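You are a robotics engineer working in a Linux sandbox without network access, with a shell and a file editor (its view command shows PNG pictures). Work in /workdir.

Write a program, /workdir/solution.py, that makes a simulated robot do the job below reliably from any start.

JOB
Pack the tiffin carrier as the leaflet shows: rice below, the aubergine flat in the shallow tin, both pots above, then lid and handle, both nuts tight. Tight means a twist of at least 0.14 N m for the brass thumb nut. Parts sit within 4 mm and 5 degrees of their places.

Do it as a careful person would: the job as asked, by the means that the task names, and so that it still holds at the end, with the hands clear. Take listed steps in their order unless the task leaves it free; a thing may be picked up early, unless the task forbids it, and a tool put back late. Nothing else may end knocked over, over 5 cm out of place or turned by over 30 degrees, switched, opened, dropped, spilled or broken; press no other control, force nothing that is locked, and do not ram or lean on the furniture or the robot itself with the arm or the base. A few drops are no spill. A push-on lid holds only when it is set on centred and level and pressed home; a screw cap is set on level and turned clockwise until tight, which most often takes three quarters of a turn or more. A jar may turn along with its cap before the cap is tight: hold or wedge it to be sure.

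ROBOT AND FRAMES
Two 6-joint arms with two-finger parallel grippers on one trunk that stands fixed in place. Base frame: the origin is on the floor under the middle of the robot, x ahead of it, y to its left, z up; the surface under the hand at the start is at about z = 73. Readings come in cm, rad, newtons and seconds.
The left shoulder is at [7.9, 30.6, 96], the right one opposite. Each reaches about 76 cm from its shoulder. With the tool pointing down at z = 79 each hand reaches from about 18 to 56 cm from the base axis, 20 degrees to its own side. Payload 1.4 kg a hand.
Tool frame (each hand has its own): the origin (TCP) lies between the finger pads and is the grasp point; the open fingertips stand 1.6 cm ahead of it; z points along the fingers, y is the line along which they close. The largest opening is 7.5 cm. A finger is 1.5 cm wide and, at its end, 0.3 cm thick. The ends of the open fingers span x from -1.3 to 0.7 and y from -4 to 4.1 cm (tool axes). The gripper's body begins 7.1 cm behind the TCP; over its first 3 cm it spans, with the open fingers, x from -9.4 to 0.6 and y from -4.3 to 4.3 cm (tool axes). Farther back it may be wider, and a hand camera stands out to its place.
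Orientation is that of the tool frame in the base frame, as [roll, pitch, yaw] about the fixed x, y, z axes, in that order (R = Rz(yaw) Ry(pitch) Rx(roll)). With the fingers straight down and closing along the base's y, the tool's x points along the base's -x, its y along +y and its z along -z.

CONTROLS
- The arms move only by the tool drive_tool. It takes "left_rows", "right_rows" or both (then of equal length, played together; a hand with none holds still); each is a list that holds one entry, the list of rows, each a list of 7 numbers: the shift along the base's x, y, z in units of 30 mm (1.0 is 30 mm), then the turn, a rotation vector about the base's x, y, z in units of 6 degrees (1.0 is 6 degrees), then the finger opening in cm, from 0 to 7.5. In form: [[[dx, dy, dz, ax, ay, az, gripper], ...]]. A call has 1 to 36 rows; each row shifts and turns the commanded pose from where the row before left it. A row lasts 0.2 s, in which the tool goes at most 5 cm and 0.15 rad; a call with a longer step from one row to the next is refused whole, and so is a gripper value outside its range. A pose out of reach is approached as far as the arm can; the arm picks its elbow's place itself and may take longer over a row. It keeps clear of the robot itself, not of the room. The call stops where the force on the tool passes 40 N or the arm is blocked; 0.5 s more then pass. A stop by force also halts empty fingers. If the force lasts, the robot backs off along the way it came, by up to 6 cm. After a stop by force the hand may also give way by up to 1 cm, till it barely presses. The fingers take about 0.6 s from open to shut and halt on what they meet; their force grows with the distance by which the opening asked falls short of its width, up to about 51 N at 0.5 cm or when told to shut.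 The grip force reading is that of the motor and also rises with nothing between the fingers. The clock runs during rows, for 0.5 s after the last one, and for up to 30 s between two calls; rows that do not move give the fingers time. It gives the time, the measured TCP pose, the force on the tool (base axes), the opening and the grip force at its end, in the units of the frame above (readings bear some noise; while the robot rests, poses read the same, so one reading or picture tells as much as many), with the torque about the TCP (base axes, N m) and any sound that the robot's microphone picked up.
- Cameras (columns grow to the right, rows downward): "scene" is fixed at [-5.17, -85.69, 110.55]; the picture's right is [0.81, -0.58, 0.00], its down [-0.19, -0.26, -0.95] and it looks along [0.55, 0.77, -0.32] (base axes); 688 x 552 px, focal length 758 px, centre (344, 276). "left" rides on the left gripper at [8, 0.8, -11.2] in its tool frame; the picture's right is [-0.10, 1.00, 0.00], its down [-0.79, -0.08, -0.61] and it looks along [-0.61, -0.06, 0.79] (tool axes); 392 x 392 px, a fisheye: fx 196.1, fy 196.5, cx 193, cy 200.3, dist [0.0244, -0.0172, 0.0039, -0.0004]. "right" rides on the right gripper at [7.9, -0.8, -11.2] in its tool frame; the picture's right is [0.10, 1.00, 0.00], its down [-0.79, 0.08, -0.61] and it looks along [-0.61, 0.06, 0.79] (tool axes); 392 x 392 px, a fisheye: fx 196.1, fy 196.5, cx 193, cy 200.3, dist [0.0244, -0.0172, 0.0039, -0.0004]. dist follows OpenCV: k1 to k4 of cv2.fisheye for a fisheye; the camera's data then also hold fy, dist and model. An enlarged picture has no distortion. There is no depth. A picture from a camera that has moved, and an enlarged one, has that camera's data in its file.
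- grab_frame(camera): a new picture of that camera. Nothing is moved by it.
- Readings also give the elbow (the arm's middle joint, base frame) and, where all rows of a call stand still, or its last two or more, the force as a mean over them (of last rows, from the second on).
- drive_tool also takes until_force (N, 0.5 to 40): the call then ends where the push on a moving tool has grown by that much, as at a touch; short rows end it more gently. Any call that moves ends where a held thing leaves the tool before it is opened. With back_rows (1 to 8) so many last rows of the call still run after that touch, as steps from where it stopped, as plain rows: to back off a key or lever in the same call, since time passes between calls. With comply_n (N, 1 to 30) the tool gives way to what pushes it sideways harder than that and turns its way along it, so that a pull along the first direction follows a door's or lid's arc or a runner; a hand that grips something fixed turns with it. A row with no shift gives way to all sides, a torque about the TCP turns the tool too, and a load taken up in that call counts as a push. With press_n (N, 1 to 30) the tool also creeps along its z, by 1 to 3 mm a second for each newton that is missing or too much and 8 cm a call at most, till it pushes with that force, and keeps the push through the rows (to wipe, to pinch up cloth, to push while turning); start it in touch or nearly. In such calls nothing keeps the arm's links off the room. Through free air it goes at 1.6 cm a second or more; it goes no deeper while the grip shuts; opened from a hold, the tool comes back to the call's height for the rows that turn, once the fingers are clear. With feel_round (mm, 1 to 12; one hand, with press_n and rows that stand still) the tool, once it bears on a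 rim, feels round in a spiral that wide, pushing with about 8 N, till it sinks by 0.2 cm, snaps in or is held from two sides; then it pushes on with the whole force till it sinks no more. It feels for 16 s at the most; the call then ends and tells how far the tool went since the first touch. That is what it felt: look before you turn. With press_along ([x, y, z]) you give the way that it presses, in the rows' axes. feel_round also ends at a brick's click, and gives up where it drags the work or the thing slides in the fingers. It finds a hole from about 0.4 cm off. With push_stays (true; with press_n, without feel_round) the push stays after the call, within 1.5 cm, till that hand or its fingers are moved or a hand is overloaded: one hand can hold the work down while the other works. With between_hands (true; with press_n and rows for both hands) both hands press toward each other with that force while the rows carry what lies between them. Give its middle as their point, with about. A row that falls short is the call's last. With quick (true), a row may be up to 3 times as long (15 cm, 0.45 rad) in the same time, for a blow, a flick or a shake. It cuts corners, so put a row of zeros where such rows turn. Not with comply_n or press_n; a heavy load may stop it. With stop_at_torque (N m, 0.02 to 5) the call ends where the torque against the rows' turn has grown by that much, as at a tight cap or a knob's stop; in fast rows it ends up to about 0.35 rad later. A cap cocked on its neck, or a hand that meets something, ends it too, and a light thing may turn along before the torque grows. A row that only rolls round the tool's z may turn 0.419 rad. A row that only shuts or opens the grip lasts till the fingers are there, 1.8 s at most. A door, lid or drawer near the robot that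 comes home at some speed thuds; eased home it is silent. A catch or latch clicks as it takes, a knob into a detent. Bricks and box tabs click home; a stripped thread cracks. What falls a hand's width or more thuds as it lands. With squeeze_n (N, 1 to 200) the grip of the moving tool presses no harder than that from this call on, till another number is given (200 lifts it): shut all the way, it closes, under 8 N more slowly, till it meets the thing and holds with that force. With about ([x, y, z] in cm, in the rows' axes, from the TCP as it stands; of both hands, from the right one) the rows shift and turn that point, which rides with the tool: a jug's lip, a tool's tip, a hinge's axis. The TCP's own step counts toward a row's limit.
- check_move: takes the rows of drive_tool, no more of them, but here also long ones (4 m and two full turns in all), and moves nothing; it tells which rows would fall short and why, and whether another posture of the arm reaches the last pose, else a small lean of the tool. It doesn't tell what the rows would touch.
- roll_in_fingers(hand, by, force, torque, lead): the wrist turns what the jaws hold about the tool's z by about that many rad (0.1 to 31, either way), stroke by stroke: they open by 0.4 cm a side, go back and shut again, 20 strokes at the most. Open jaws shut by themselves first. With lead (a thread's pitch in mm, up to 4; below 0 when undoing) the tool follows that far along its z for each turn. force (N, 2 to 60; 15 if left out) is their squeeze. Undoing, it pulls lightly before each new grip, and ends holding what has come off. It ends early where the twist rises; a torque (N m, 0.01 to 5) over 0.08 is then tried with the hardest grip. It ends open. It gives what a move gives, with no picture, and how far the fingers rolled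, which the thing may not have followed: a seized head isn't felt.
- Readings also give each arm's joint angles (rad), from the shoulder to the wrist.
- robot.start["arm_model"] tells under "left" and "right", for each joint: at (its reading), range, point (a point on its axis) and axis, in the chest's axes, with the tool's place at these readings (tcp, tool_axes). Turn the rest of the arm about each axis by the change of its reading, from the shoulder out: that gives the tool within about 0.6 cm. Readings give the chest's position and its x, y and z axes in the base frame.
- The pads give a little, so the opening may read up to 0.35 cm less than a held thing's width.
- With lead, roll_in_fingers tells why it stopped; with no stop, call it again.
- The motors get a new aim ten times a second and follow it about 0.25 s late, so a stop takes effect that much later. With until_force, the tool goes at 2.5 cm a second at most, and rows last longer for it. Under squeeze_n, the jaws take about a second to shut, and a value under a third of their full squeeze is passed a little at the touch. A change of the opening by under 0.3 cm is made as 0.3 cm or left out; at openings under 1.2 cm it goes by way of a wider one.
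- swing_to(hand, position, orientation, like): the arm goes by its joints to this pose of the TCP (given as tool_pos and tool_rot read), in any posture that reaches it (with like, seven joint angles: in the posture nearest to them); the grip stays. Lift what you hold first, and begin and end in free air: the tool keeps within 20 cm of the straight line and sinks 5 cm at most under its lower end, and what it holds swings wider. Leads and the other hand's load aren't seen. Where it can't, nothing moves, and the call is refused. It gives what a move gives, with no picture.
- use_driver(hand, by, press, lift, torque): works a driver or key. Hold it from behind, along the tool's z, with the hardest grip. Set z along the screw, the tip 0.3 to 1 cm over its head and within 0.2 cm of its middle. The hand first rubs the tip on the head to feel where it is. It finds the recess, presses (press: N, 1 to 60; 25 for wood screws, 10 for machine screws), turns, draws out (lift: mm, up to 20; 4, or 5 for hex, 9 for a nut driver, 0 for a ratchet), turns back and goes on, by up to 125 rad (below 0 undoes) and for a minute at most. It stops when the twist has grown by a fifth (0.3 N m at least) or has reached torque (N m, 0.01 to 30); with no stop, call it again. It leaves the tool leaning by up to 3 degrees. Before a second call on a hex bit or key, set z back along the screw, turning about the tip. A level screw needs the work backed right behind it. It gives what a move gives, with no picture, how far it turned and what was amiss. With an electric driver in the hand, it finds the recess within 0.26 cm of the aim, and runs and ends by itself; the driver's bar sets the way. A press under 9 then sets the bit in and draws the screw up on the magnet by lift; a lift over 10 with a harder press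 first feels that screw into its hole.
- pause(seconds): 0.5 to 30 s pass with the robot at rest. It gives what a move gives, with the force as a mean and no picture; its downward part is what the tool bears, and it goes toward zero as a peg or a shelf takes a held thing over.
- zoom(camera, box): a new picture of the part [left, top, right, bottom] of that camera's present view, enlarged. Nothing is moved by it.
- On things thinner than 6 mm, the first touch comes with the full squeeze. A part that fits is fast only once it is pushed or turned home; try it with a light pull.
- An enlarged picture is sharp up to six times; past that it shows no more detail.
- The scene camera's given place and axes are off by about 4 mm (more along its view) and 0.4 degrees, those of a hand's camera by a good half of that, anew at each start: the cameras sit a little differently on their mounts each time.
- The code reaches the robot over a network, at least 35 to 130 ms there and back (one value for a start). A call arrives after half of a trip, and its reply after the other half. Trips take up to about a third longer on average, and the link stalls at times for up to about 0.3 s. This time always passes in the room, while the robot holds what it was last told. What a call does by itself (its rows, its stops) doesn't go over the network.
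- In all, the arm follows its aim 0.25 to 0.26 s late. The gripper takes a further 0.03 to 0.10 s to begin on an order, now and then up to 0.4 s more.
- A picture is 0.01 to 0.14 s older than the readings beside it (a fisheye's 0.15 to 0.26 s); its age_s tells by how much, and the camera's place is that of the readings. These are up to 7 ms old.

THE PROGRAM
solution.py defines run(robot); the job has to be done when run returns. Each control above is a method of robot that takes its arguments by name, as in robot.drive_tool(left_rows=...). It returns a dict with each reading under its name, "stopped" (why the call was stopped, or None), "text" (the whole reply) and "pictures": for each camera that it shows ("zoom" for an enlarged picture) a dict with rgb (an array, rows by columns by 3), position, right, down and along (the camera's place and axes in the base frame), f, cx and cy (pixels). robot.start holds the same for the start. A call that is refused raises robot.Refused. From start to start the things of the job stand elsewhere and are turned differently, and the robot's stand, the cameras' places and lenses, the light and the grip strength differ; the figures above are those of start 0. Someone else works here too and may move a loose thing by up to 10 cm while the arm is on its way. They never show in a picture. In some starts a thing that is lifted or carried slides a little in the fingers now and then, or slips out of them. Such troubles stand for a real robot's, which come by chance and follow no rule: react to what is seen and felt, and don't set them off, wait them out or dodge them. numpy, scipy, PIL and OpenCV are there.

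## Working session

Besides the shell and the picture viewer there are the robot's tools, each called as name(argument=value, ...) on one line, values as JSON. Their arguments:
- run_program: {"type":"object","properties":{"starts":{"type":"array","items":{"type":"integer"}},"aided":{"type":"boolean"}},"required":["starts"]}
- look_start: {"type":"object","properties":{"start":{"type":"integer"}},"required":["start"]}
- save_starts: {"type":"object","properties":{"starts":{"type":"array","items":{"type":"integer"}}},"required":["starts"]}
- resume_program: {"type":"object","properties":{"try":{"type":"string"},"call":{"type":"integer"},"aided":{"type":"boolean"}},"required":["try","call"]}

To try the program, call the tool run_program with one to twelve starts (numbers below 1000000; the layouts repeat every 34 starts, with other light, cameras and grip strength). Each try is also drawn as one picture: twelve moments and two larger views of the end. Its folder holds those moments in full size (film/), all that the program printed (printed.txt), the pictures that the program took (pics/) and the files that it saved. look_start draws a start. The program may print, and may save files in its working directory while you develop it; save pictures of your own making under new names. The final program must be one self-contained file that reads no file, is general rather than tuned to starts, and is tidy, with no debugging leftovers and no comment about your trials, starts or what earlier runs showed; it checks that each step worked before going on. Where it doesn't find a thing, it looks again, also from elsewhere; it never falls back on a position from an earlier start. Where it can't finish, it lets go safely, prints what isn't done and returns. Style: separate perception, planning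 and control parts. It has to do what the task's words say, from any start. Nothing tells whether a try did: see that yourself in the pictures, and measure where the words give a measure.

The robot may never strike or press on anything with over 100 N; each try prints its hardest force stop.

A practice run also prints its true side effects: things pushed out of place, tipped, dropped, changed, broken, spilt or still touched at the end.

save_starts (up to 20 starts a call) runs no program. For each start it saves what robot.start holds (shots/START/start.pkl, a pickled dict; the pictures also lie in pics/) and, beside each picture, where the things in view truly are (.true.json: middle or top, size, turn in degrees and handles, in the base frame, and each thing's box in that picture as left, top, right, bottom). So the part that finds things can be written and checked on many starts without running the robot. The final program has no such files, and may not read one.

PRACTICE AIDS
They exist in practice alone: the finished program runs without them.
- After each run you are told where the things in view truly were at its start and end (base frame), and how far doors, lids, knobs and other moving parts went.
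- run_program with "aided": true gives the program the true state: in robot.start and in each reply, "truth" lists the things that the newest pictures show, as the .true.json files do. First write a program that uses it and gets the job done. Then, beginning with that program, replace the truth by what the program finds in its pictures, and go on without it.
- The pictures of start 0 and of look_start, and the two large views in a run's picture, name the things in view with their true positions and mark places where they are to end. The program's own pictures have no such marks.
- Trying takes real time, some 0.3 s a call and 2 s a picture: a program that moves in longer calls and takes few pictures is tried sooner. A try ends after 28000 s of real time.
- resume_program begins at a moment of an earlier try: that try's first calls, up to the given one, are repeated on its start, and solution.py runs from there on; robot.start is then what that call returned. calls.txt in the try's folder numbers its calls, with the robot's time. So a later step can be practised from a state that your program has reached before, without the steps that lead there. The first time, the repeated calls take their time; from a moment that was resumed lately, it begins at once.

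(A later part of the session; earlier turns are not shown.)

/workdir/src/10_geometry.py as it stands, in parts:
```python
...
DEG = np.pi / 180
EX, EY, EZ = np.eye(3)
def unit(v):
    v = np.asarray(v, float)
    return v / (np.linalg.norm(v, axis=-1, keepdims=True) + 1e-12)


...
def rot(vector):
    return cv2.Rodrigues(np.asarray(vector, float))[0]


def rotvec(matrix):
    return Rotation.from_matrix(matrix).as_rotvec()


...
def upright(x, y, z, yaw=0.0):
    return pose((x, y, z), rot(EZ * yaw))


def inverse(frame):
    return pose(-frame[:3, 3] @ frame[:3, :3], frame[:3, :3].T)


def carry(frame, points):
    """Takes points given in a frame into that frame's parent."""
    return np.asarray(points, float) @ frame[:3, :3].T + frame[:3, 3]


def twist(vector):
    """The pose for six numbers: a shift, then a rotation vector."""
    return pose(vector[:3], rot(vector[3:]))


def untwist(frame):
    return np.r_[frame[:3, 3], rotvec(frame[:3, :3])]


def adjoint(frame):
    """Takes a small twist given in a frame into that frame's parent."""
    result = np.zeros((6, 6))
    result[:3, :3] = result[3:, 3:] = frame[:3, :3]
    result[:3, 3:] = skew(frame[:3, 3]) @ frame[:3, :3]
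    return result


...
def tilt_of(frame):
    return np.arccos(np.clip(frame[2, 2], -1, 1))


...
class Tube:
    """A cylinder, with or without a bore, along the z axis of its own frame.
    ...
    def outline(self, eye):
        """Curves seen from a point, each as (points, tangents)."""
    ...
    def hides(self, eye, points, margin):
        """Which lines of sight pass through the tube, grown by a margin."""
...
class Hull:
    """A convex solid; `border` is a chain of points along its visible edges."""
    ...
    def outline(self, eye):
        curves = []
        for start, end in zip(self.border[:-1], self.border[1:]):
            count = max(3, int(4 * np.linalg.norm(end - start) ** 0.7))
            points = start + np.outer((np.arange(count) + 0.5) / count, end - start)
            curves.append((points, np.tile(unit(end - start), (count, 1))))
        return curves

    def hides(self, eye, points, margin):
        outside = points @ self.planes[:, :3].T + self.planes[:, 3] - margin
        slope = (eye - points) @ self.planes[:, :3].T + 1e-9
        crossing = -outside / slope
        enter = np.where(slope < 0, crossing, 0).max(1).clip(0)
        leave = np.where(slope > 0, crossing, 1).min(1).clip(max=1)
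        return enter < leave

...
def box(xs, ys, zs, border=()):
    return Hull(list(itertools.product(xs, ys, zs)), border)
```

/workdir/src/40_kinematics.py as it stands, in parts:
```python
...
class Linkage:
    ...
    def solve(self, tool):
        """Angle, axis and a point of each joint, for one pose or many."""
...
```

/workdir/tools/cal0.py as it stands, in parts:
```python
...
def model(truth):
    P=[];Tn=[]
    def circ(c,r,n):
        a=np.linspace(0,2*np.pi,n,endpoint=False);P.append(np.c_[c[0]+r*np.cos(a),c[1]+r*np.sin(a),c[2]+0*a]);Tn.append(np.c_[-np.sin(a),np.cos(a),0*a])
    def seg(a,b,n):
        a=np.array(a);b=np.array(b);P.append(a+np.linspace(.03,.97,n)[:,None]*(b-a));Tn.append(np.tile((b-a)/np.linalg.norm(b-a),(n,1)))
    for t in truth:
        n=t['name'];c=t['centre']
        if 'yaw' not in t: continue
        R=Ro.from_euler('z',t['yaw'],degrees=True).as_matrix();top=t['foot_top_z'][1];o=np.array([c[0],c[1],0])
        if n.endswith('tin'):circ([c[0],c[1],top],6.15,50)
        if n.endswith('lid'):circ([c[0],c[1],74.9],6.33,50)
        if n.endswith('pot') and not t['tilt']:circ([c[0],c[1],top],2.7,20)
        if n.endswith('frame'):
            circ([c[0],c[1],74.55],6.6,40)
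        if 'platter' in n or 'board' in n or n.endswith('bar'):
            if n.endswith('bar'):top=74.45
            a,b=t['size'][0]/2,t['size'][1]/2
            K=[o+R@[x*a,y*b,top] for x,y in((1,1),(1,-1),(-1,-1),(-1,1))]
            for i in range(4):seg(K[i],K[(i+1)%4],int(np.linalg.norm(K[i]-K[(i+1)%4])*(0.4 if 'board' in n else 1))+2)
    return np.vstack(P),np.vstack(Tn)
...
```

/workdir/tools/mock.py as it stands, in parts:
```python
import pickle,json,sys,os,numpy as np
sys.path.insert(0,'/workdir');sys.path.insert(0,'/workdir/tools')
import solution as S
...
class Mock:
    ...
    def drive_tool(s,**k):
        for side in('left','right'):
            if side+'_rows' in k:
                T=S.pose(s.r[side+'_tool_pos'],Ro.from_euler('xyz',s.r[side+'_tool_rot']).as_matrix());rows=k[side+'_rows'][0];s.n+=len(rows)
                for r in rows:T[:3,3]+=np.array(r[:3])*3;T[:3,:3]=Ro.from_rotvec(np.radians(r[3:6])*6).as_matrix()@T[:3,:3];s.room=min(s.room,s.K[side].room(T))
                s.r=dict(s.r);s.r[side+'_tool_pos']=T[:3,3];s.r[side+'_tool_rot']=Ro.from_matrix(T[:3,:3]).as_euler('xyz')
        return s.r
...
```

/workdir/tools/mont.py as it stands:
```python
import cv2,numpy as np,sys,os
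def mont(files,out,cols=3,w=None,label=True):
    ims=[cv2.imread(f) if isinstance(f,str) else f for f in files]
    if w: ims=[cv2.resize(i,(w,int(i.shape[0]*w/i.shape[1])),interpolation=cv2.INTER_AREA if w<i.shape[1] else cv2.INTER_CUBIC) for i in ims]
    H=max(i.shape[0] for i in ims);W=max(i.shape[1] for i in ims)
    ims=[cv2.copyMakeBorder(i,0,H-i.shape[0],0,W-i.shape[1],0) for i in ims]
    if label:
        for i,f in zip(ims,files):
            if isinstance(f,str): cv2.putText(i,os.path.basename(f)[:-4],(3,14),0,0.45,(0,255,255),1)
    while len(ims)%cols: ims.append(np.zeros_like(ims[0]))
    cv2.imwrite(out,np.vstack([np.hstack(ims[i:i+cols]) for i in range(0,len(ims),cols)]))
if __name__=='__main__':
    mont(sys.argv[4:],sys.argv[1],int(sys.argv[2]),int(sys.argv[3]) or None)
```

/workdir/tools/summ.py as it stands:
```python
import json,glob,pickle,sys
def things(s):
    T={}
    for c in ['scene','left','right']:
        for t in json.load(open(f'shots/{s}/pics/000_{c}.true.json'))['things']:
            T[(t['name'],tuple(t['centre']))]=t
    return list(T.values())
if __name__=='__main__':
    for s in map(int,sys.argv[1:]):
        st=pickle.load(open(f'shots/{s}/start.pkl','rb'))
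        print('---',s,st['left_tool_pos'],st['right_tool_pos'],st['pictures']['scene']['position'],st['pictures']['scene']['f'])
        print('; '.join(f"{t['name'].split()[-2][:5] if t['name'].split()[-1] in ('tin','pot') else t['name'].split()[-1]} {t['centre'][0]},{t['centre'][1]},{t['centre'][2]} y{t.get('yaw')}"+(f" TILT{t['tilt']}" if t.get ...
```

View /workdir/pics/m.jpg

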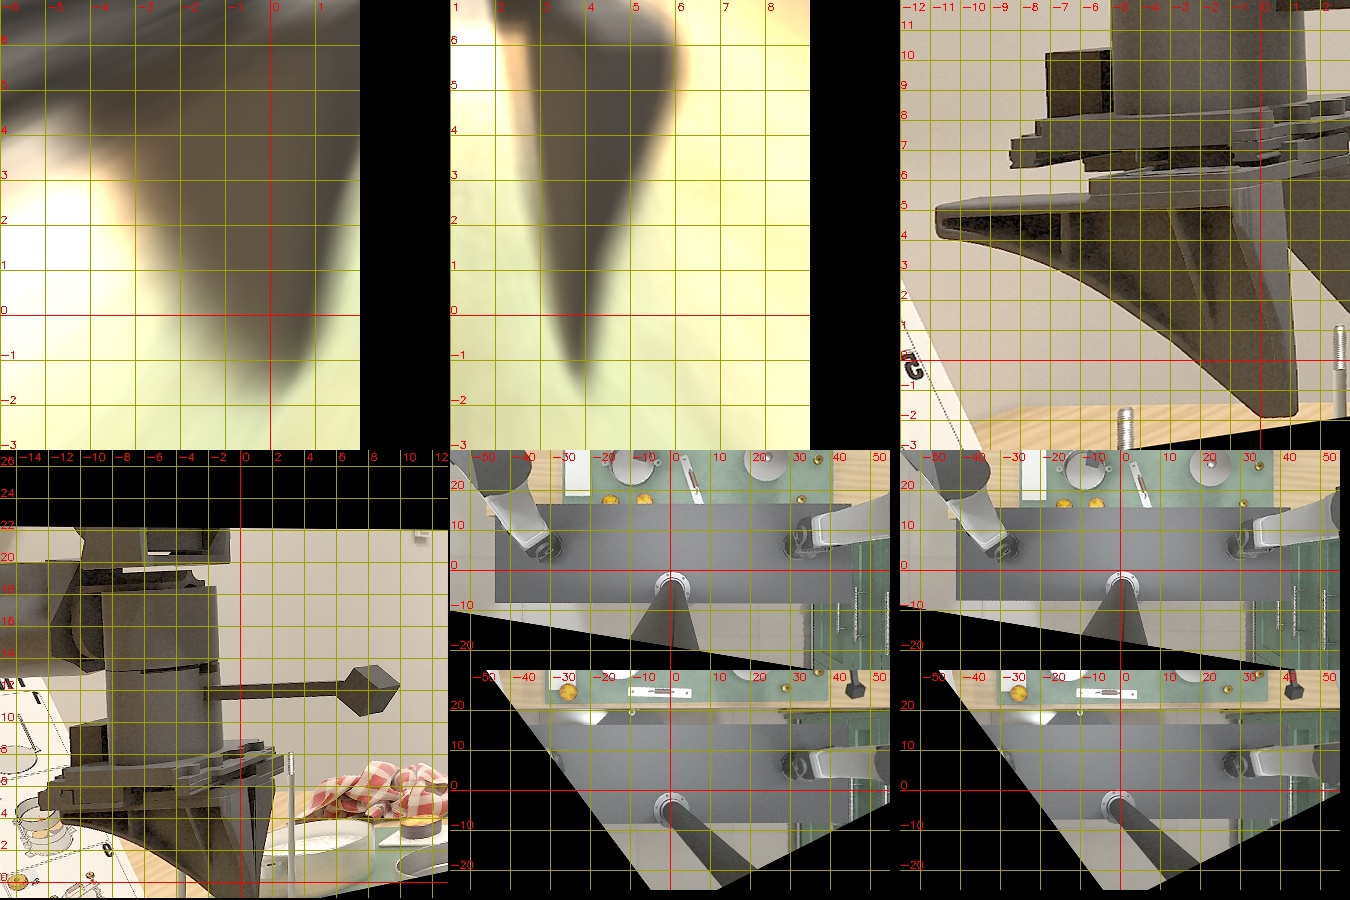

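```bash
cd /workdir && cat > src/20_shapes.py <<'E'
# =============================================================================
# Shapes: each stands on the origin of its own frame, with its axis along z
# =============================================================================

TABLE_Z = 73.0
BOARD_HALF, BOARD_HEIGHT = np.array([19.0, 39.0]), 1.2
BOARD_Z = TABLE_Z + BOARD_HEIGHT
ROD_X, ROD_HEIGHT, PLATE_HEIGHT = 7.4, 17.2, 0.4
TIN_RADIUS, TIN_BORE, TIN_FLOOR = 6.25, 6.0, 0.3
ENDS = (1, -1)


class Shape:
    """The solids of a thing. A round one looks the same however it is turned."""

    def __init__(self, kind, solids, radius, height, round_=False):
        self.kind, self.solids, self.round = kind, solids, round_
        self.radius, self.height = radius, height
        self.middle = EZ * height / 2
        self.extent = np.hypot(radius, height / 2)

    def distance(self, points):
        return np.min([solid.distance(points) for solid in self.solids], axis=0)


def at_rod(end):
    return pose(EX * end * ROD_X)


def slab(half, bottom, top):
    rim = [(x * half[0], y * half[1], top) for x, y in ((1, 1), (1, -1), (-1, -1), (-1, 1), (1, 1))]
    return box((-half[0], half[0]), (-half[1], half[1]), (bottom, top), rim)


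def frame_shape():
    solids = [Tube(6.6, 0, PLATE_HEIGHT, 'T')]
    for end in ENDS:
        tab = [(end * x, y, PLATE_HEIGHT) for x, y in ((6.6, 1), (8.6, 1), (8.6, -1), (6.6, -1))]
        solids += [box((end * 6.4, end * 8.6), (-1, 1), (0, PLATE_HEIGHT), tab),
                   Tube(0.3, PLATE_HEIGHT, 14.8, 'S', frame=at_rod(end)),
                   Tube(0.3, 14.8, ROD_HEIGHT - 0.15, 'S', frame=at_rod(end)),
                   Tube(0.2, ROD_HEIGHT - 0.15, ROD_HEIGHT, 'T', frame=at_rod(end))]
    return Shape('frame', solids, 8.7, ROD_HEIGHT)


def tin_shape(height, filled=TIN_FLOOR):
    solids = [Tube(TIN_RADIUS, 0, height - 0.05, 'Tt', TIN_BORE),
              Tube(TIN_BORE - 0.02, 0, filled, 'T')]
    for end in ENDS:
        ear = (height - 1.2, height - 0.2)
        solids += [Tube(0.95, *ear, 'Tt', 0.42, at_rod(end)),
                   box((end * 6.2, end * 6.7), (-0.5, 0.5), (ear[0], ear[1] + 0.05))]
    return Shape('tin', solids, 8.4, height)


def bar_shape():
    across = pose(EZ * 4.2, rot(EY * np.pi / 2))
    solids = [slab((8.6, 1.2), 0, 0.3), Tube(0.8, -1.8, 1.8, 'S', frame=across),
              Tube(0.3, -3.0, 3.0, frame=across)]
    for end in ENDS:
        solids += [Tube(0.45, 0.29, 0.3, 'T', frame=at_rod(end)),
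                   Tube(0.3, 0.3, 4.0, frame=pose(EX * end * 3.0))]
    return Shape('bar', solids, 8.7, 5.0)


def hand_shape(opening):
    """The gripper in the tool's frame."""
    solids = [box((-9.4, 0.6), (-4.5, 4.5), (-8.4, -6.5)),
              Tube(3.2, -27, -8.4, frame=pose(-4.4 * EX)),
              box((-1.4, 7.0), (-1.0, 1.0), (-12.7, -11.6)),
              box((6.7, 10.0), (-2.2, 2.2), (-13.7, -11.4))]
    profile = [(1.6, -0.55, 0.3), (-1.2, -2.7, 0.7), (-3.3, -5.0, 1.5),
               (-4.8, -9.4, 2.1), (-6.5, -9.4, 2.4)]
    for end, pair in itertools.product(ENDS, zip(profile[:-1], profile[1:])):
        solids.append(Hull([(x, end * (opening / 2 + y), z) for z, back, thick in pair
                            for x in (back, 0.6) for y in (0, thick)]))
    shape = Shape('hand', solids, 11.0, 30.0)
    shape.middle = -12 * EZ
    return shape


BOARD = Shape('board', [slab(BOARD_HALF, 0, BOARD_HEIGHT)], 43.4, BOARD_HEIGHT)
PLATTER = Shape('platter', [slab((11.75, 3.7), 0, 0.6)], 12.3, 0.6)
FRAME = frame_shape()
RICE_TIN, SHALLOW_TIN, DEEP_TIN = tin_shape(4.8, 3.2), tin_shape(3.0), tin_shape(4.8)
ROUND = Shape('round', [Tube(2.38, 0, 1.7, 'TBS')], 2.45, 1.7, True)
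POT = Shape('pot', [Tube(2.8, 0, 3.36, 'TtBS', 2.6), Tube(2.58, 0, 2.4, 'T')], 2.8, 3.4, True)
LID = Shape('lid', [Tube(6.35, 0.5, 0.75, 'T'), Tube(5.9, 0, 0.5), Tube(0.75, 0.75, 1.6),
                    Tube(1.2, 1.6, 2.5, 'TS'), Tube(0.7, 2.5, 2.7)], 6.35, 2.7, True)
BAR = bar_shape()
NUT = Shape('nut', [Tube(1.25, 0.4, 1.5, 'TBS'), Tube(1.1, 1.5, 1.6, 't', 0.34),
                    Tube(0.75, 0, 0.4)], 1.3, 1.6, True)


E
cat > src/30_fit.py <<'E'
# =============================================================================
# Perception: pictures, and fitting a shape's outline to them
# =============================================================================

class View:
    """One picture with its lens. Pixel centres lie at whole numbers."""

    BINS = 8

    def __init__(self, picture):
        self.rgb = np.ascontiguousarray(picture['rgb'])
        self.size = np.array(self.rgb.shape[1::-1])
        self.focal = np.array([picture['f'], picture.get('fy', picture['f'])])
        self.centre = np.array([picture['cx'], picture['cy']]) - 0.5
        self.lens = np.r_[picture['dist'][::-1], 1] if picture.get('model') == 'fisheye' else None
        axes = np.c_[picture['right'], picture['down'], picture['along']]
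        self.reading = pose(picture['position'], rot(rotvec(axes)))
        smooth = cv2.GaussianBlur(self.rgb.astype(np.float32), (0, 0), 0.9)
        red, green, blue = np.moveaxis(np.log(smooth + 12), -1, 0)
        # Brightness and two hues, as logarithms: shade does not change a contrast.
        self.tones = np.dstack([(red + green + blue) / 3, 2 * (red - green), green - blue])
        self._edge_distances = None

    def project(self, points):
        """Pixels of points in the camera's frame, and which are in the picture."""
        across = np.hypot(points[..., 0], points[..., 1]) + 1e-9
        if self.lens is None:
            ahead = points[..., 2] > 0.1 * across
            scale = 1 / np.where(ahead, points[..., 2], 1)
        else:
            angle = np.minimum(np.arctan2(across, points[..., 2]), 1.5)
            ahead = angle < 1.03
            scale = angle * np.polyval(self.lens, angle * angle) / across
        pixels = points[..., :2] * scale[..., None] * self.focal + self.centre
        return pixels, ahead & ((pixels > 2) & (pixels < self.size - 3)).all(-1)

    def rays(self, pixels):
        flat = (np.asarray(pixels, float) - self.centre) / self.focal
        if self.lens is None:
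            return unit(np.concatenate([flat, np.ones_like(flat[..., :1])], -1))
        angle = radius = np.linalg.norm(flat, axis=-1, keepdims=True)
        for _ in range(4):
            angle = radius / np.polyval(self.lens, angle * angle)
        return np.concatenate([unit(flat) * np.sin(angle), np.cos(angle)], -1)

    def sample(self, pixels):
        pixels = pixels.astype(np.float32)
        return cv2.remap(self.tones, pixels[..., 0], pixels[..., 1], cv2.INTER_LINEAR,
                         borderMode=cv2.BORDER_REPLICATE)

    def edge_distances(self):
        """For each direction, how far every pixel is from an edge that faces that way."""
        if self._edge_distances is None:
            dx = cv2.Sobel(self.tones, cv2.CV_32F, 1, 0, scale=1 / 8)
            dy = cv2.Sobel(self.tones, cv2.CV_32F, 0, 1, scale=1 / 8)
            cosine, sine = (dx * dx - dy * dy).sum(-1), (2 * dx * dy).sum(-1)
            facing = np.arctan2(sine, cosine) / 2
            strength = 1e4 * np.hypot(cosine, sine) ** 0.5
            edges = cv2.Canny((strength * np.cos(facing)).astype(np.int16),
                              (strength * np.sin(facing)).astype(np.int16),
                              1e4 * FAINT_EDGE, 2e4 * FAINT_EDGE, L2gradient=True) > 0
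            layers = [edges & (np.cos(2 * (facing - k * np.pi / self.BINS)) > 0.68)
                      for k in range(self.BINS)]
            self._edge_distances = np.array(
                [cv2.distanceTransform((~layer).astype(np.uint8), cv2.DIST_L2, 3)
                 for layer in layers]).clip(0, 999)
        return self._edge_distances


FAINT_EDGE, CLEAR_EDGE = 0.014, 0.05  # change of tone per pixel


class Trace:
    """The part of a shape's outline that one picture shows."""

    def __init__(self, view, placed, points, tangents, curves):
        pixels, shown = view.project(carry(placed, points))
        self.view, self.placed = view, placed
        self.points, self.pixels, self.curves = points[shown], pixels[shown], curves[shown]
        along = unit(self.shift(self.points + 0.01 * tangents[shown]))
        self.normals = np.c_[-along[:, 1], along[:, 0]]
        # Pixels moved per unit of the shape's own twist.
        self.motion = np.stack([self.shift(carry(step, self.points)) / 1e-4 for step in STEPS], -1)
        self.slope = np.einsum('ni,nij->nj', self.normals, self.motion)

    def shift(self, points):
        return self.view.project(carry(self.placed, points))[0] - self.pixels

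    def nearness(self, twists, tolerance, stride):
        """For each twist, how many outline points come near an edge."""
        points, normals = self.points[::stride], self.normals[::stride]
        moved = points + twists[:, None, :3] + np.cross(twists[:, None, 3:], points)
        pixels, shown = self.view.project(carry(self.placed, moved))
        pixels = np.where(shown[..., None], pixels + 0.5, 0).astype(int)
        bins = np.round(np.arctan2(normals[:, 1], normals[:, 0]) / np.pi * View.BINS).astype(int)
        away = self.view.edge_distances()[bins % View.BINS, pixels[..., 1], pixels[..., 0]]
        return np.where(shown, 1 / (1 + (away / tolerance) ** 2), 0.3).sum(1)

    def offsets(self, span):
        """Pixels from each outline point to its edge, and whether it has one."""
        steps = np.arange(-span - 1, span + 1.1, 0.5)
        tones = self.view.sample(self.pixels[:, None] + steps[:, None] * self.normals[:, None])
        change = np.linalg.norm(tones[:, 2:] - tones[:, :-2], axis=-1)
        before, peak, after = change[:, :-2], change[:, 1:-1], change[:, 2:]
        place = steps[2:-2] + 0.25 * (after - before) / np.maximum(2 * peak - before - after, 1e-9)
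        found = (peak >= before) & (peak > after) & (peak > FAINT_EDGE)
        merit = found * np.minimum(peak, 3 * CLEAR_EDGE) ** 0.5 * np.exp(-(steps[2:-2] / span) ** 2)
        best = np.arange(len(merit)), merit.argmax(1)
        return (np.where(found[best], place[best], 0),
                found[best] * np.minimum(peak[best] / CLEAR_EDGE, 1) ** 0.5)


STEPS = [twist(1e-4 * axis) for axis in np.eye(6)]


class Fit:
    """A shape's pose in the frame of a camera, from pictures taken at one place.

    `guess` and `spread` are the expected pose and the covariance of its twist.
    `screens` lists (shape, pose, margin) of what may stand in the way.
    """

    def __init__(self, views, shape, guess, spread, screens=()):
        self.views, self.shape, self.screens = views, shape, screens
        self.guess, self.spread = guess, spread + 1e-9 * np.eye(6)
        self.stiffness = np.linalg.inv(self.spread)
        self.pose, self.quality, self.support, self.surprise = guess, 0.0, 0, 0.0
        self.information, self.pull = np.zeros((6, 6)), np.zeros(6)
        results = [self.refine(start) for start in self.search()]
        results = [result for result in results if result]
        if results:
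            best = max(results, key=lambda result: result[0] - 0.003 * result[1])
            self.quality, self.surprise, self.support, self.pose, self.information, self.pull = best

    def traces(self, placed):
        eye = inverse(placed)[:3, 3]
        curves = [curve for solid in self.shape.solids for curve in solid.outline(eye)]
        points, tangents = (np.vstack(part) for part in zip(*curves))
        labels = np.repeat(np.arange(len(curves)), [len(curve[0]) for curve in curves])
        seen = np.ones(len(points), bool)
        for shape, frame, margin in [(self.shape, placed, -0.03), *self.screens]:
            local = inverse(frame) @ placed
            local_eye, local_points = carry(local, eye), carry(local, points)
            for solid in shape.solids:
                seen &= ~solid.hides(local_eye, local_points, margin)
        traces = [Trace(view, placed, points[seen], tangents[seen], labels[seen])
                  for view in self.views]
        return [trace for trace in traces if len(trace.points) > 3]

    def search(self):
        """Sifts random poses from coarse to fine; gives the few best."""
        random = np.random.default_rng(0)
        root = np.linalg.cholesky(self.spread)
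        centre, kept, tolerance = self.guess, np.zeros((1, 6)), np.inf
        for stage in range(7):
            traces = self.traces(centre)
            if not traces:
                return []
            motion = np.vstack([trace.motion.reshape(-1, 6) for trace in traces]) @ root
            sizes, directions = np.linalg.eigh(2 * motion.T @ motion / len(motion))
            sizes = np.sqrt(sizes.clip(1e-9))
            width = np.minimum(1.1 if stage == 0 else 0.7, tolerance / sizes)
            tolerance = max(1.5, min(tolerance / 1.7, sizes[-1] / 4))
            count = 900 if stage == 0 and sizes[-1] > 6 else 300
            twists = np.vstack([kept, kept[random.integers(len(kept), size=count)]
                                + (random.normal(size=(count, 6)) * width) @ (root @ directions).T])
            stride = 1 + len(motion) // 300
            strain = twists + untwist(inverse(self.guess) @ centre)
            score = (sum(trace.nearness(twists, tolerance, stride) for trace in traces)
                     * 2 * stride / len(motion) - 0.003 * ((strain @ self.stiffness) * strain).sum(1))
            poses = [centre @ twist(twists[k]) for k in np.argsort(-score)[:10]]
            centre = poses[0]
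            kept = np.array([untwist(inverse(centre) @ other) for other in poses])
            if tolerance == 1.5 and stage:
                break
        return [centre, self.guess] if sizes[-1] < 12 else [centre]

    def refine(self, placed):
        """Robust least squares on the distances from the outline to the edges."""
        for span in (5, 4, 3, 2.5, 2.5):
            traces = self.traces(placed)
            if not traces:
                return None
            slope = np.vstack([trace.slope for trace in traces])
            offset, trust = (np.concatenate(part) for part in zip(*(t.offsets(span) for t in traces)))
            labels = np.concatenate([100 * k + trace.curves for k, trace in enumerate(traces)])
            member = (labels == np.unique(labels)[:, None]).astype(float)
            strain = untwist(inverse(self.guess) @ placed)
            # Blur and chamfers shift a whole curve, so each curve may have a bias.
            noise = np.hypot(0.7, self.shape.roughness * np.linalg.norm(slope[:, :3], axis=1))
            rows = np.c_[slope, offset] / noise[:, None]
            step = np.zeros(6)
            for _ in range(4):
                miss = rows[:, 6] - rows[:, :6] @ step
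                weight = trust / (1 + (miss * 2.5 / span) ** 2)
                sums = member @ (rows * weight[:, None])
                normal = rows.T @ (rows * weight[:, None]) - sums.T @ (sums / (member @ weight + 4)[:, None])
                step = np.linalg.solve(normal[:6, :6] + self.stiffness,
                                       normal[:6, 6] - self.stiffness @ strain)
            placed = placed @ twist(step)
        quality = np.mean(trust * np.exp(-0.5 * (miss / 1.5) ** 2))
        return (quality, (strain + step) @ self.stiffness @ (strain + step), len(miss), placed,
                normal[:6, :6], normal[:6, 6] - normal[:6, :6] @ step)


E
sed -i 's/def __init__(self, kind, solids, radius, height, round_=False):/def __init__(self, kind, solids, radius, height, round_=False, roughness=0.015):/; s/        self.radius, self.height = radius, height$/        self.radius, self.height, self.roughness = radius, height, roughness/; s/2.45, 1.7, True)/2.45, 1.7, True, 0.06)/; s/1.3, 1.6, True)/1.3, 1.6, True, 0.035)/' src/20_shapes.py
cat > src/32_estimate.py <<'E'
# =============================================================================
# Perception: one Kalman filter for the arms' errors and the things' places
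# =============================================================================

def spread_of(across, up, tilt, turn):
    return np.diag(np.square([across, across, up, tilt * DEG, tilt * DEG, turn * DEG]))


class Hand:
    """Where a hand truly is: its reading, put right by errors in each joint.

    A joint's error has a fixed offset, a sag under the arm's weight, a part
    that drifts with the posture and some play.
    """

    SIZES = np.r_[[2.5] * 6, [0.6] * 6, [0.2] * 6, [0.06] * 6] * DEG

    def __init__(self, side, linkage, slot):
        self.side, self.linkage, self.slot = side, linkage, slot
        self.errors = np.zeros(len(self.SIZES))
        self.reading, self.opening, self.shape = None, None, None

    def corrected(self, reading):
        """The true pose for a reading, and how it moves with each error."""
        _, axes, points = self.linkage.solve(reading)
        lever = (axes * np.cross(carry(reading, (-4, 0, -12)) - points, -EZ)).sum(1) / 30
        mix = np.hstack([np.eye(6), np.diag(lever), np.eye(6), np.eye(6)])
        result = np.eye(4)
        for axis, point, error in zip(axes, points, mix @ self.errors):
            turn = rot(axis * error)
            result = result @ pose(point - turn @ point, turn)
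        return result @ reading, np.c_[np.cross(points, axes), axes].T @ mix

    def reading_for(self, wanted):
        reading = wanted
        for _ in range(3):
            reading = reading @ inverse(self.corrected(reading)[0]) @ wanted
        return reading

    @property
    def pose(self):
        return self.corrected(self.reading)[0]


class Body:
    """A thing or a camera; `local` is its pose in the frame of what carries it."""

    def __init__(self, name, shape, local, parent, slot):
        self.name, self.shape, self.local, self.parent, self.slot = name, shape, local, parent, slot

    @property
    def pose(self):
        return self.local if self.parent is None else self.parent.pose @ self.local

    @property
    def centre(self):
        return carry(self.pose, self.shape.middle)


class Estimate:
    """All that is believed about hands, cameras and things, with its covariance."""

    def __init__(self):
        self.hands, self.bodies = [], []
        self.covariance = np.zeros((0, 0))

    @property
    def things(self):
        return [body for body in self.bodies if body.shape]

    def extend(self, spread):
        old = len(self.covariance)
        self.covariance = np.pad(self.covariance, (0, len(spread)))
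        self.covariance[old:, old:] = spread
        return slice(old, old + len(spread))

    def add_hand(self, side, linkage):
        self.hands.append(Hand(side, linkage, self.extend(np.diag(Hand.SIZES ** 2))))
        return self.hands[-1]

    def add(self, name, shape, local, spread, parent=None):
        self.bodies.append(Body(name, shape, local, parent, self.extend(spread)))
        return self.bodies[-1]

    def sensitivity(self, item):
        """How an item's pose in the base frame moves with each unknown."""
        result = np.zeros((6, len(self.covariance)))
        while isinstance(item, Body):
            result[:, item.slot] = adjoint(item.pose)
            item = item.parent
        if item is not None:
            result[:, item.slot] = item.corrected(item.reading)[1]
        return result

    def relation(self, body, other):
        return adjoint(inverse(body.pose)) @ (self.sensitivity(body) - self.sensitivity(other))

    def spread(self, body, other=None):
        """The covariance of a body's pose as seen from another."""
        relation = self.relation(body, other)
        return relation @ self.covariance @ relation.T

    def hand_moved(self, hand, reading, jolt=0.0):
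        """Takes a new reading; what was known of drift and play fades with the way gone."""
        if hand.reading is not None:
            way = abs(hand.linkage.solve(reading)[0] - hand.linkage.solve(hand.reading)[0])
            way = way + 0.5 * way.max() + jolt
            keep = np.r_[np.ones(12), np.exp(-way / 1.5), np.exp(-way / 0.02)]
            hand.errors *= keep
            self.covariance[hand.slot] *= keep[:, None]
            self.covariance[:, hand.slot] *= keep
            self.covariance[hand.slot, hand.slot] += np.diag((1 - keep ** 2) * Hand.SIZES ** 2)
        hand.reading = reading

    def loosen(self, body, spread):
        """A body may have moved by about this much."""
        self.covariance[body.slot, body.slot] += spread

    def put(self, body, local, spread, parent=None):
        """Forgets where a body was."""
        body.local, body.parent = local, parent
        self.covariance[body.slot] = self.covariance[:, body.slot] = 0
        self.loosen(body, spread)

    def hand_over(self, body, parent):
        """A body is carried by another parent from now on."""
        change = np.eye(len(self.covariance))
        change[body.slot] = self.relation(body, parent)
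        self.covariance = change @ self.covariance @ change.T
        body.local, body.parent = inverse(parent.pose) @ body.pose if parent else body.pose, parent

    def update(self, rows, values):
        """Takes in measurements of unit variance: rows @ unknowns = values."""
        shared = self.covariance @ rows.T
        gain = shared @ np.linalg.inv(rows @ shared + np.eye(len(rows)))
        step = gain @ values
        self.covariance -= gain @ shared.T
        self.covariance = (self.covariance + self.covariance.T) / 2
        for hand in self.hands:
            hand.errors += step[hand.slot]
        for body in self.bodies:
            body.local = body.local @ twist(step[body.slot])

    def rests(self, body, height):
        """A body stands level at a known height."""
        frame = body.pose
        rows = (adjoint(pose(-frame[:3, 3])) @ self.sensitivity(body))[2:5]
        weights = np.array([50.0, 1000.0, 1000.0])
        self.update(rows * weights[:, None], weights * [height - frame[2, 3], frame[1, 2], -frame[0, 2]])

    def screens(self, camera, shape, place, body=None):
        """What may hide parts of a shape at some place from a camera."""
        into = inverse(camera.pose)
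        target = carry(into @ place, shape.middle)
        found = []
        for item in self.hands + [thing for thing in self.things if thing is not body]:
            frame = into @ item.pose
            middle = carry(frame, item.shape.middle)
            nearest = target * np.clip(middle @ target / (target @ target), 0, 1)
            if item.shape not in (BOARD, PLATTER) and \
                    np.linalg.norm(middle - nearest) < item.shape.extent + shape.extent:
                found.append((item.shape, frame, 0.1 if isinstance(item, Hand) else 0.0))
        return found

    def fit(self, camera, views, body, slack=0.0):
        return Fit(views, body.shape, inverse(camera.pose) @ body.pose,
                   self.spread(body, camera) + slack, self.screens(camera, body.shape, body.pose, body))

    def absorb(self, camera, body, fit):
        """Takes in a fit of a body to a camera's pictures."""
        offset = untwist(inverse(body.pose) @ camera.pose @ fit.pose)
        sizes, directions = np.linalg.eigh(fit.information)
        sizes, directions = np.sqrt(sizes[sizes > 1e-3]), directions[:, sizes > 1e-3].T
        rows = sizes[:, None] * directions
        values = rows @ offset + directions @ fit.pull / sizes
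        floor = spread_of(0.01, 0.01, 0.05, 0.05)
        whiten = np.linalg.inv(np.linalg.cholesky(np.eye(len(rows)) + rows @ floor @ rows.T))
        self.update(whiten @ rows @ self.relation(body, camera), whiten @ values)


E
cat > tools/lib.py <<'E'
import sys,os,glob,pickle,json,time
os.environ['OMP_NUM_THREADS']='1';os.environ['OPENBLAS_NUM_THREADS']='1'
sys.path.insert(0,'/workdir/tools')
from mont import mont
for _f in sorted(glob.glob('/workdir/src/[0-8]*.py')): exec(compile(open(_f).read(),_f,'exec'))
np.set_printoptions(suppress=True,linewidth=200,precision=2)
SH={'frame':FRAME,'rice':RICE_TIN,'shallow':SHALLOW_TIN,'deep':DEEP_TIN,'round':ROUND,'pot':POT,'lid':LID,'bar':BAR,'nut':NUT,'platter':PLATTER,'board':BOARD}
def shape_of(name):
    for k,v in SH.items():
        if k in name.split(): return v
def true_pose(t):
    s=shape_of(t['name']);c=t['centre']
    return upright(c[0],c[1],(c[2]-s.height/2) if t['tilt'] else t['foot_top_z'][0],(t['yaw']+(90 if s in(BOARD,PLATTER) else 0))*DEG)
def draw(fit,k=1,ims=None):
    ims=ims or {id(v):cv2.resize((255*(v.rgb[...,::-1]/255)**.7).astype('u1'),None,fx=k,fy=k,interpolation=cv2.INTER_CUBIC) for v in fit.views}
    for tr in fit.traces(fit.pose):
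        d,w=tr.offsets(2.5)
        for u,a,b in zip(tr.pixels,d,w):
            cv2.circle(ims[id(tr.view)],tuple((((u+.5)*k-.5)*16).round().astype(int).tolist()),14,(255,255,0) if b>0 and abs(a)<1.5 else (255,0,255),-1,cv2.LINE_AA,4)
    return ims
def read_pose(r,s): return pose(r[s+'_tool_pos'],Rotation.from_euler('xyz',r[s+'_tool_rot']).as_matrix())
def load(f):
    p=json.load(open(f.replace('.png','.json')));p['rgb']=cv2.imread(f)[...,::-1].copy();return p
E
cat > tools/t1.py <<'E'
from lib import *
from summ import things
T=things(0);ims=[]
for n,key,near in[(7,'deep',0),(8,'frame',0),(9,'frame',0),(10,'nut',-35.5),(11,'lid',0),(13,'chutney',0)]:
    v=View(load('runs/003_start0/pics/%03d_zoom.png'%n));t=[t for t in T if key in t['name'] and(not near or t['centre'][1]==near)][0]
    g=inverse(v.reading)@true_pose(t);sp=spread_of(.5,.5,.4 if not t['tilt'] else 15,.5)
    if n==9:g=f.pose;sp=spread_of(.05,.05,.1,.1)
    t0=time.time();f=Fit([v],shape_of(t['name']),g,sp)
    print(key,round(f.quality,2),f.support,round(f.surprise,1),untwist(inverse(g)@f.pose),round(time.time()-t0,2),tilt_of(v.reading@f.pose)/DEG);ims+=list(draw(f).values())
mont(ims,'pics/m.jpg',3)
E
timeout 100 python3 tools/t1.py
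```

```text
deep 0.7 257 2.3 [ 0.22 -0.38 -0.57 -0.    0.    0.  ] 0.15 0.21128498454628264
frame 0.83 264 2.0 [ 0.07 -0.31 -0.5  -0.01 -0.    0.  ] 0.12 0.31460672833194825
frame 0.73 28 0.1 [-0.    0.    0.01 -0.   -0.    0.  ] 0.1 0.3164608061042981
nut 0.76 72 3.5 [-0.54 -0.16 -0.75 -0.   -0.   -0.  ] 0.1 0.05663686122304358
lid 0.79 121 3.1 [ 0.03  0.38 -0.71 -0.    0.01  0.  ] 0.1 0.30001794643849555
chutney 0.79 168 2.9 [-0.47 -0.23 -0.38  0.17  0.23  0.  ] 0.11 16.5457314982615
```

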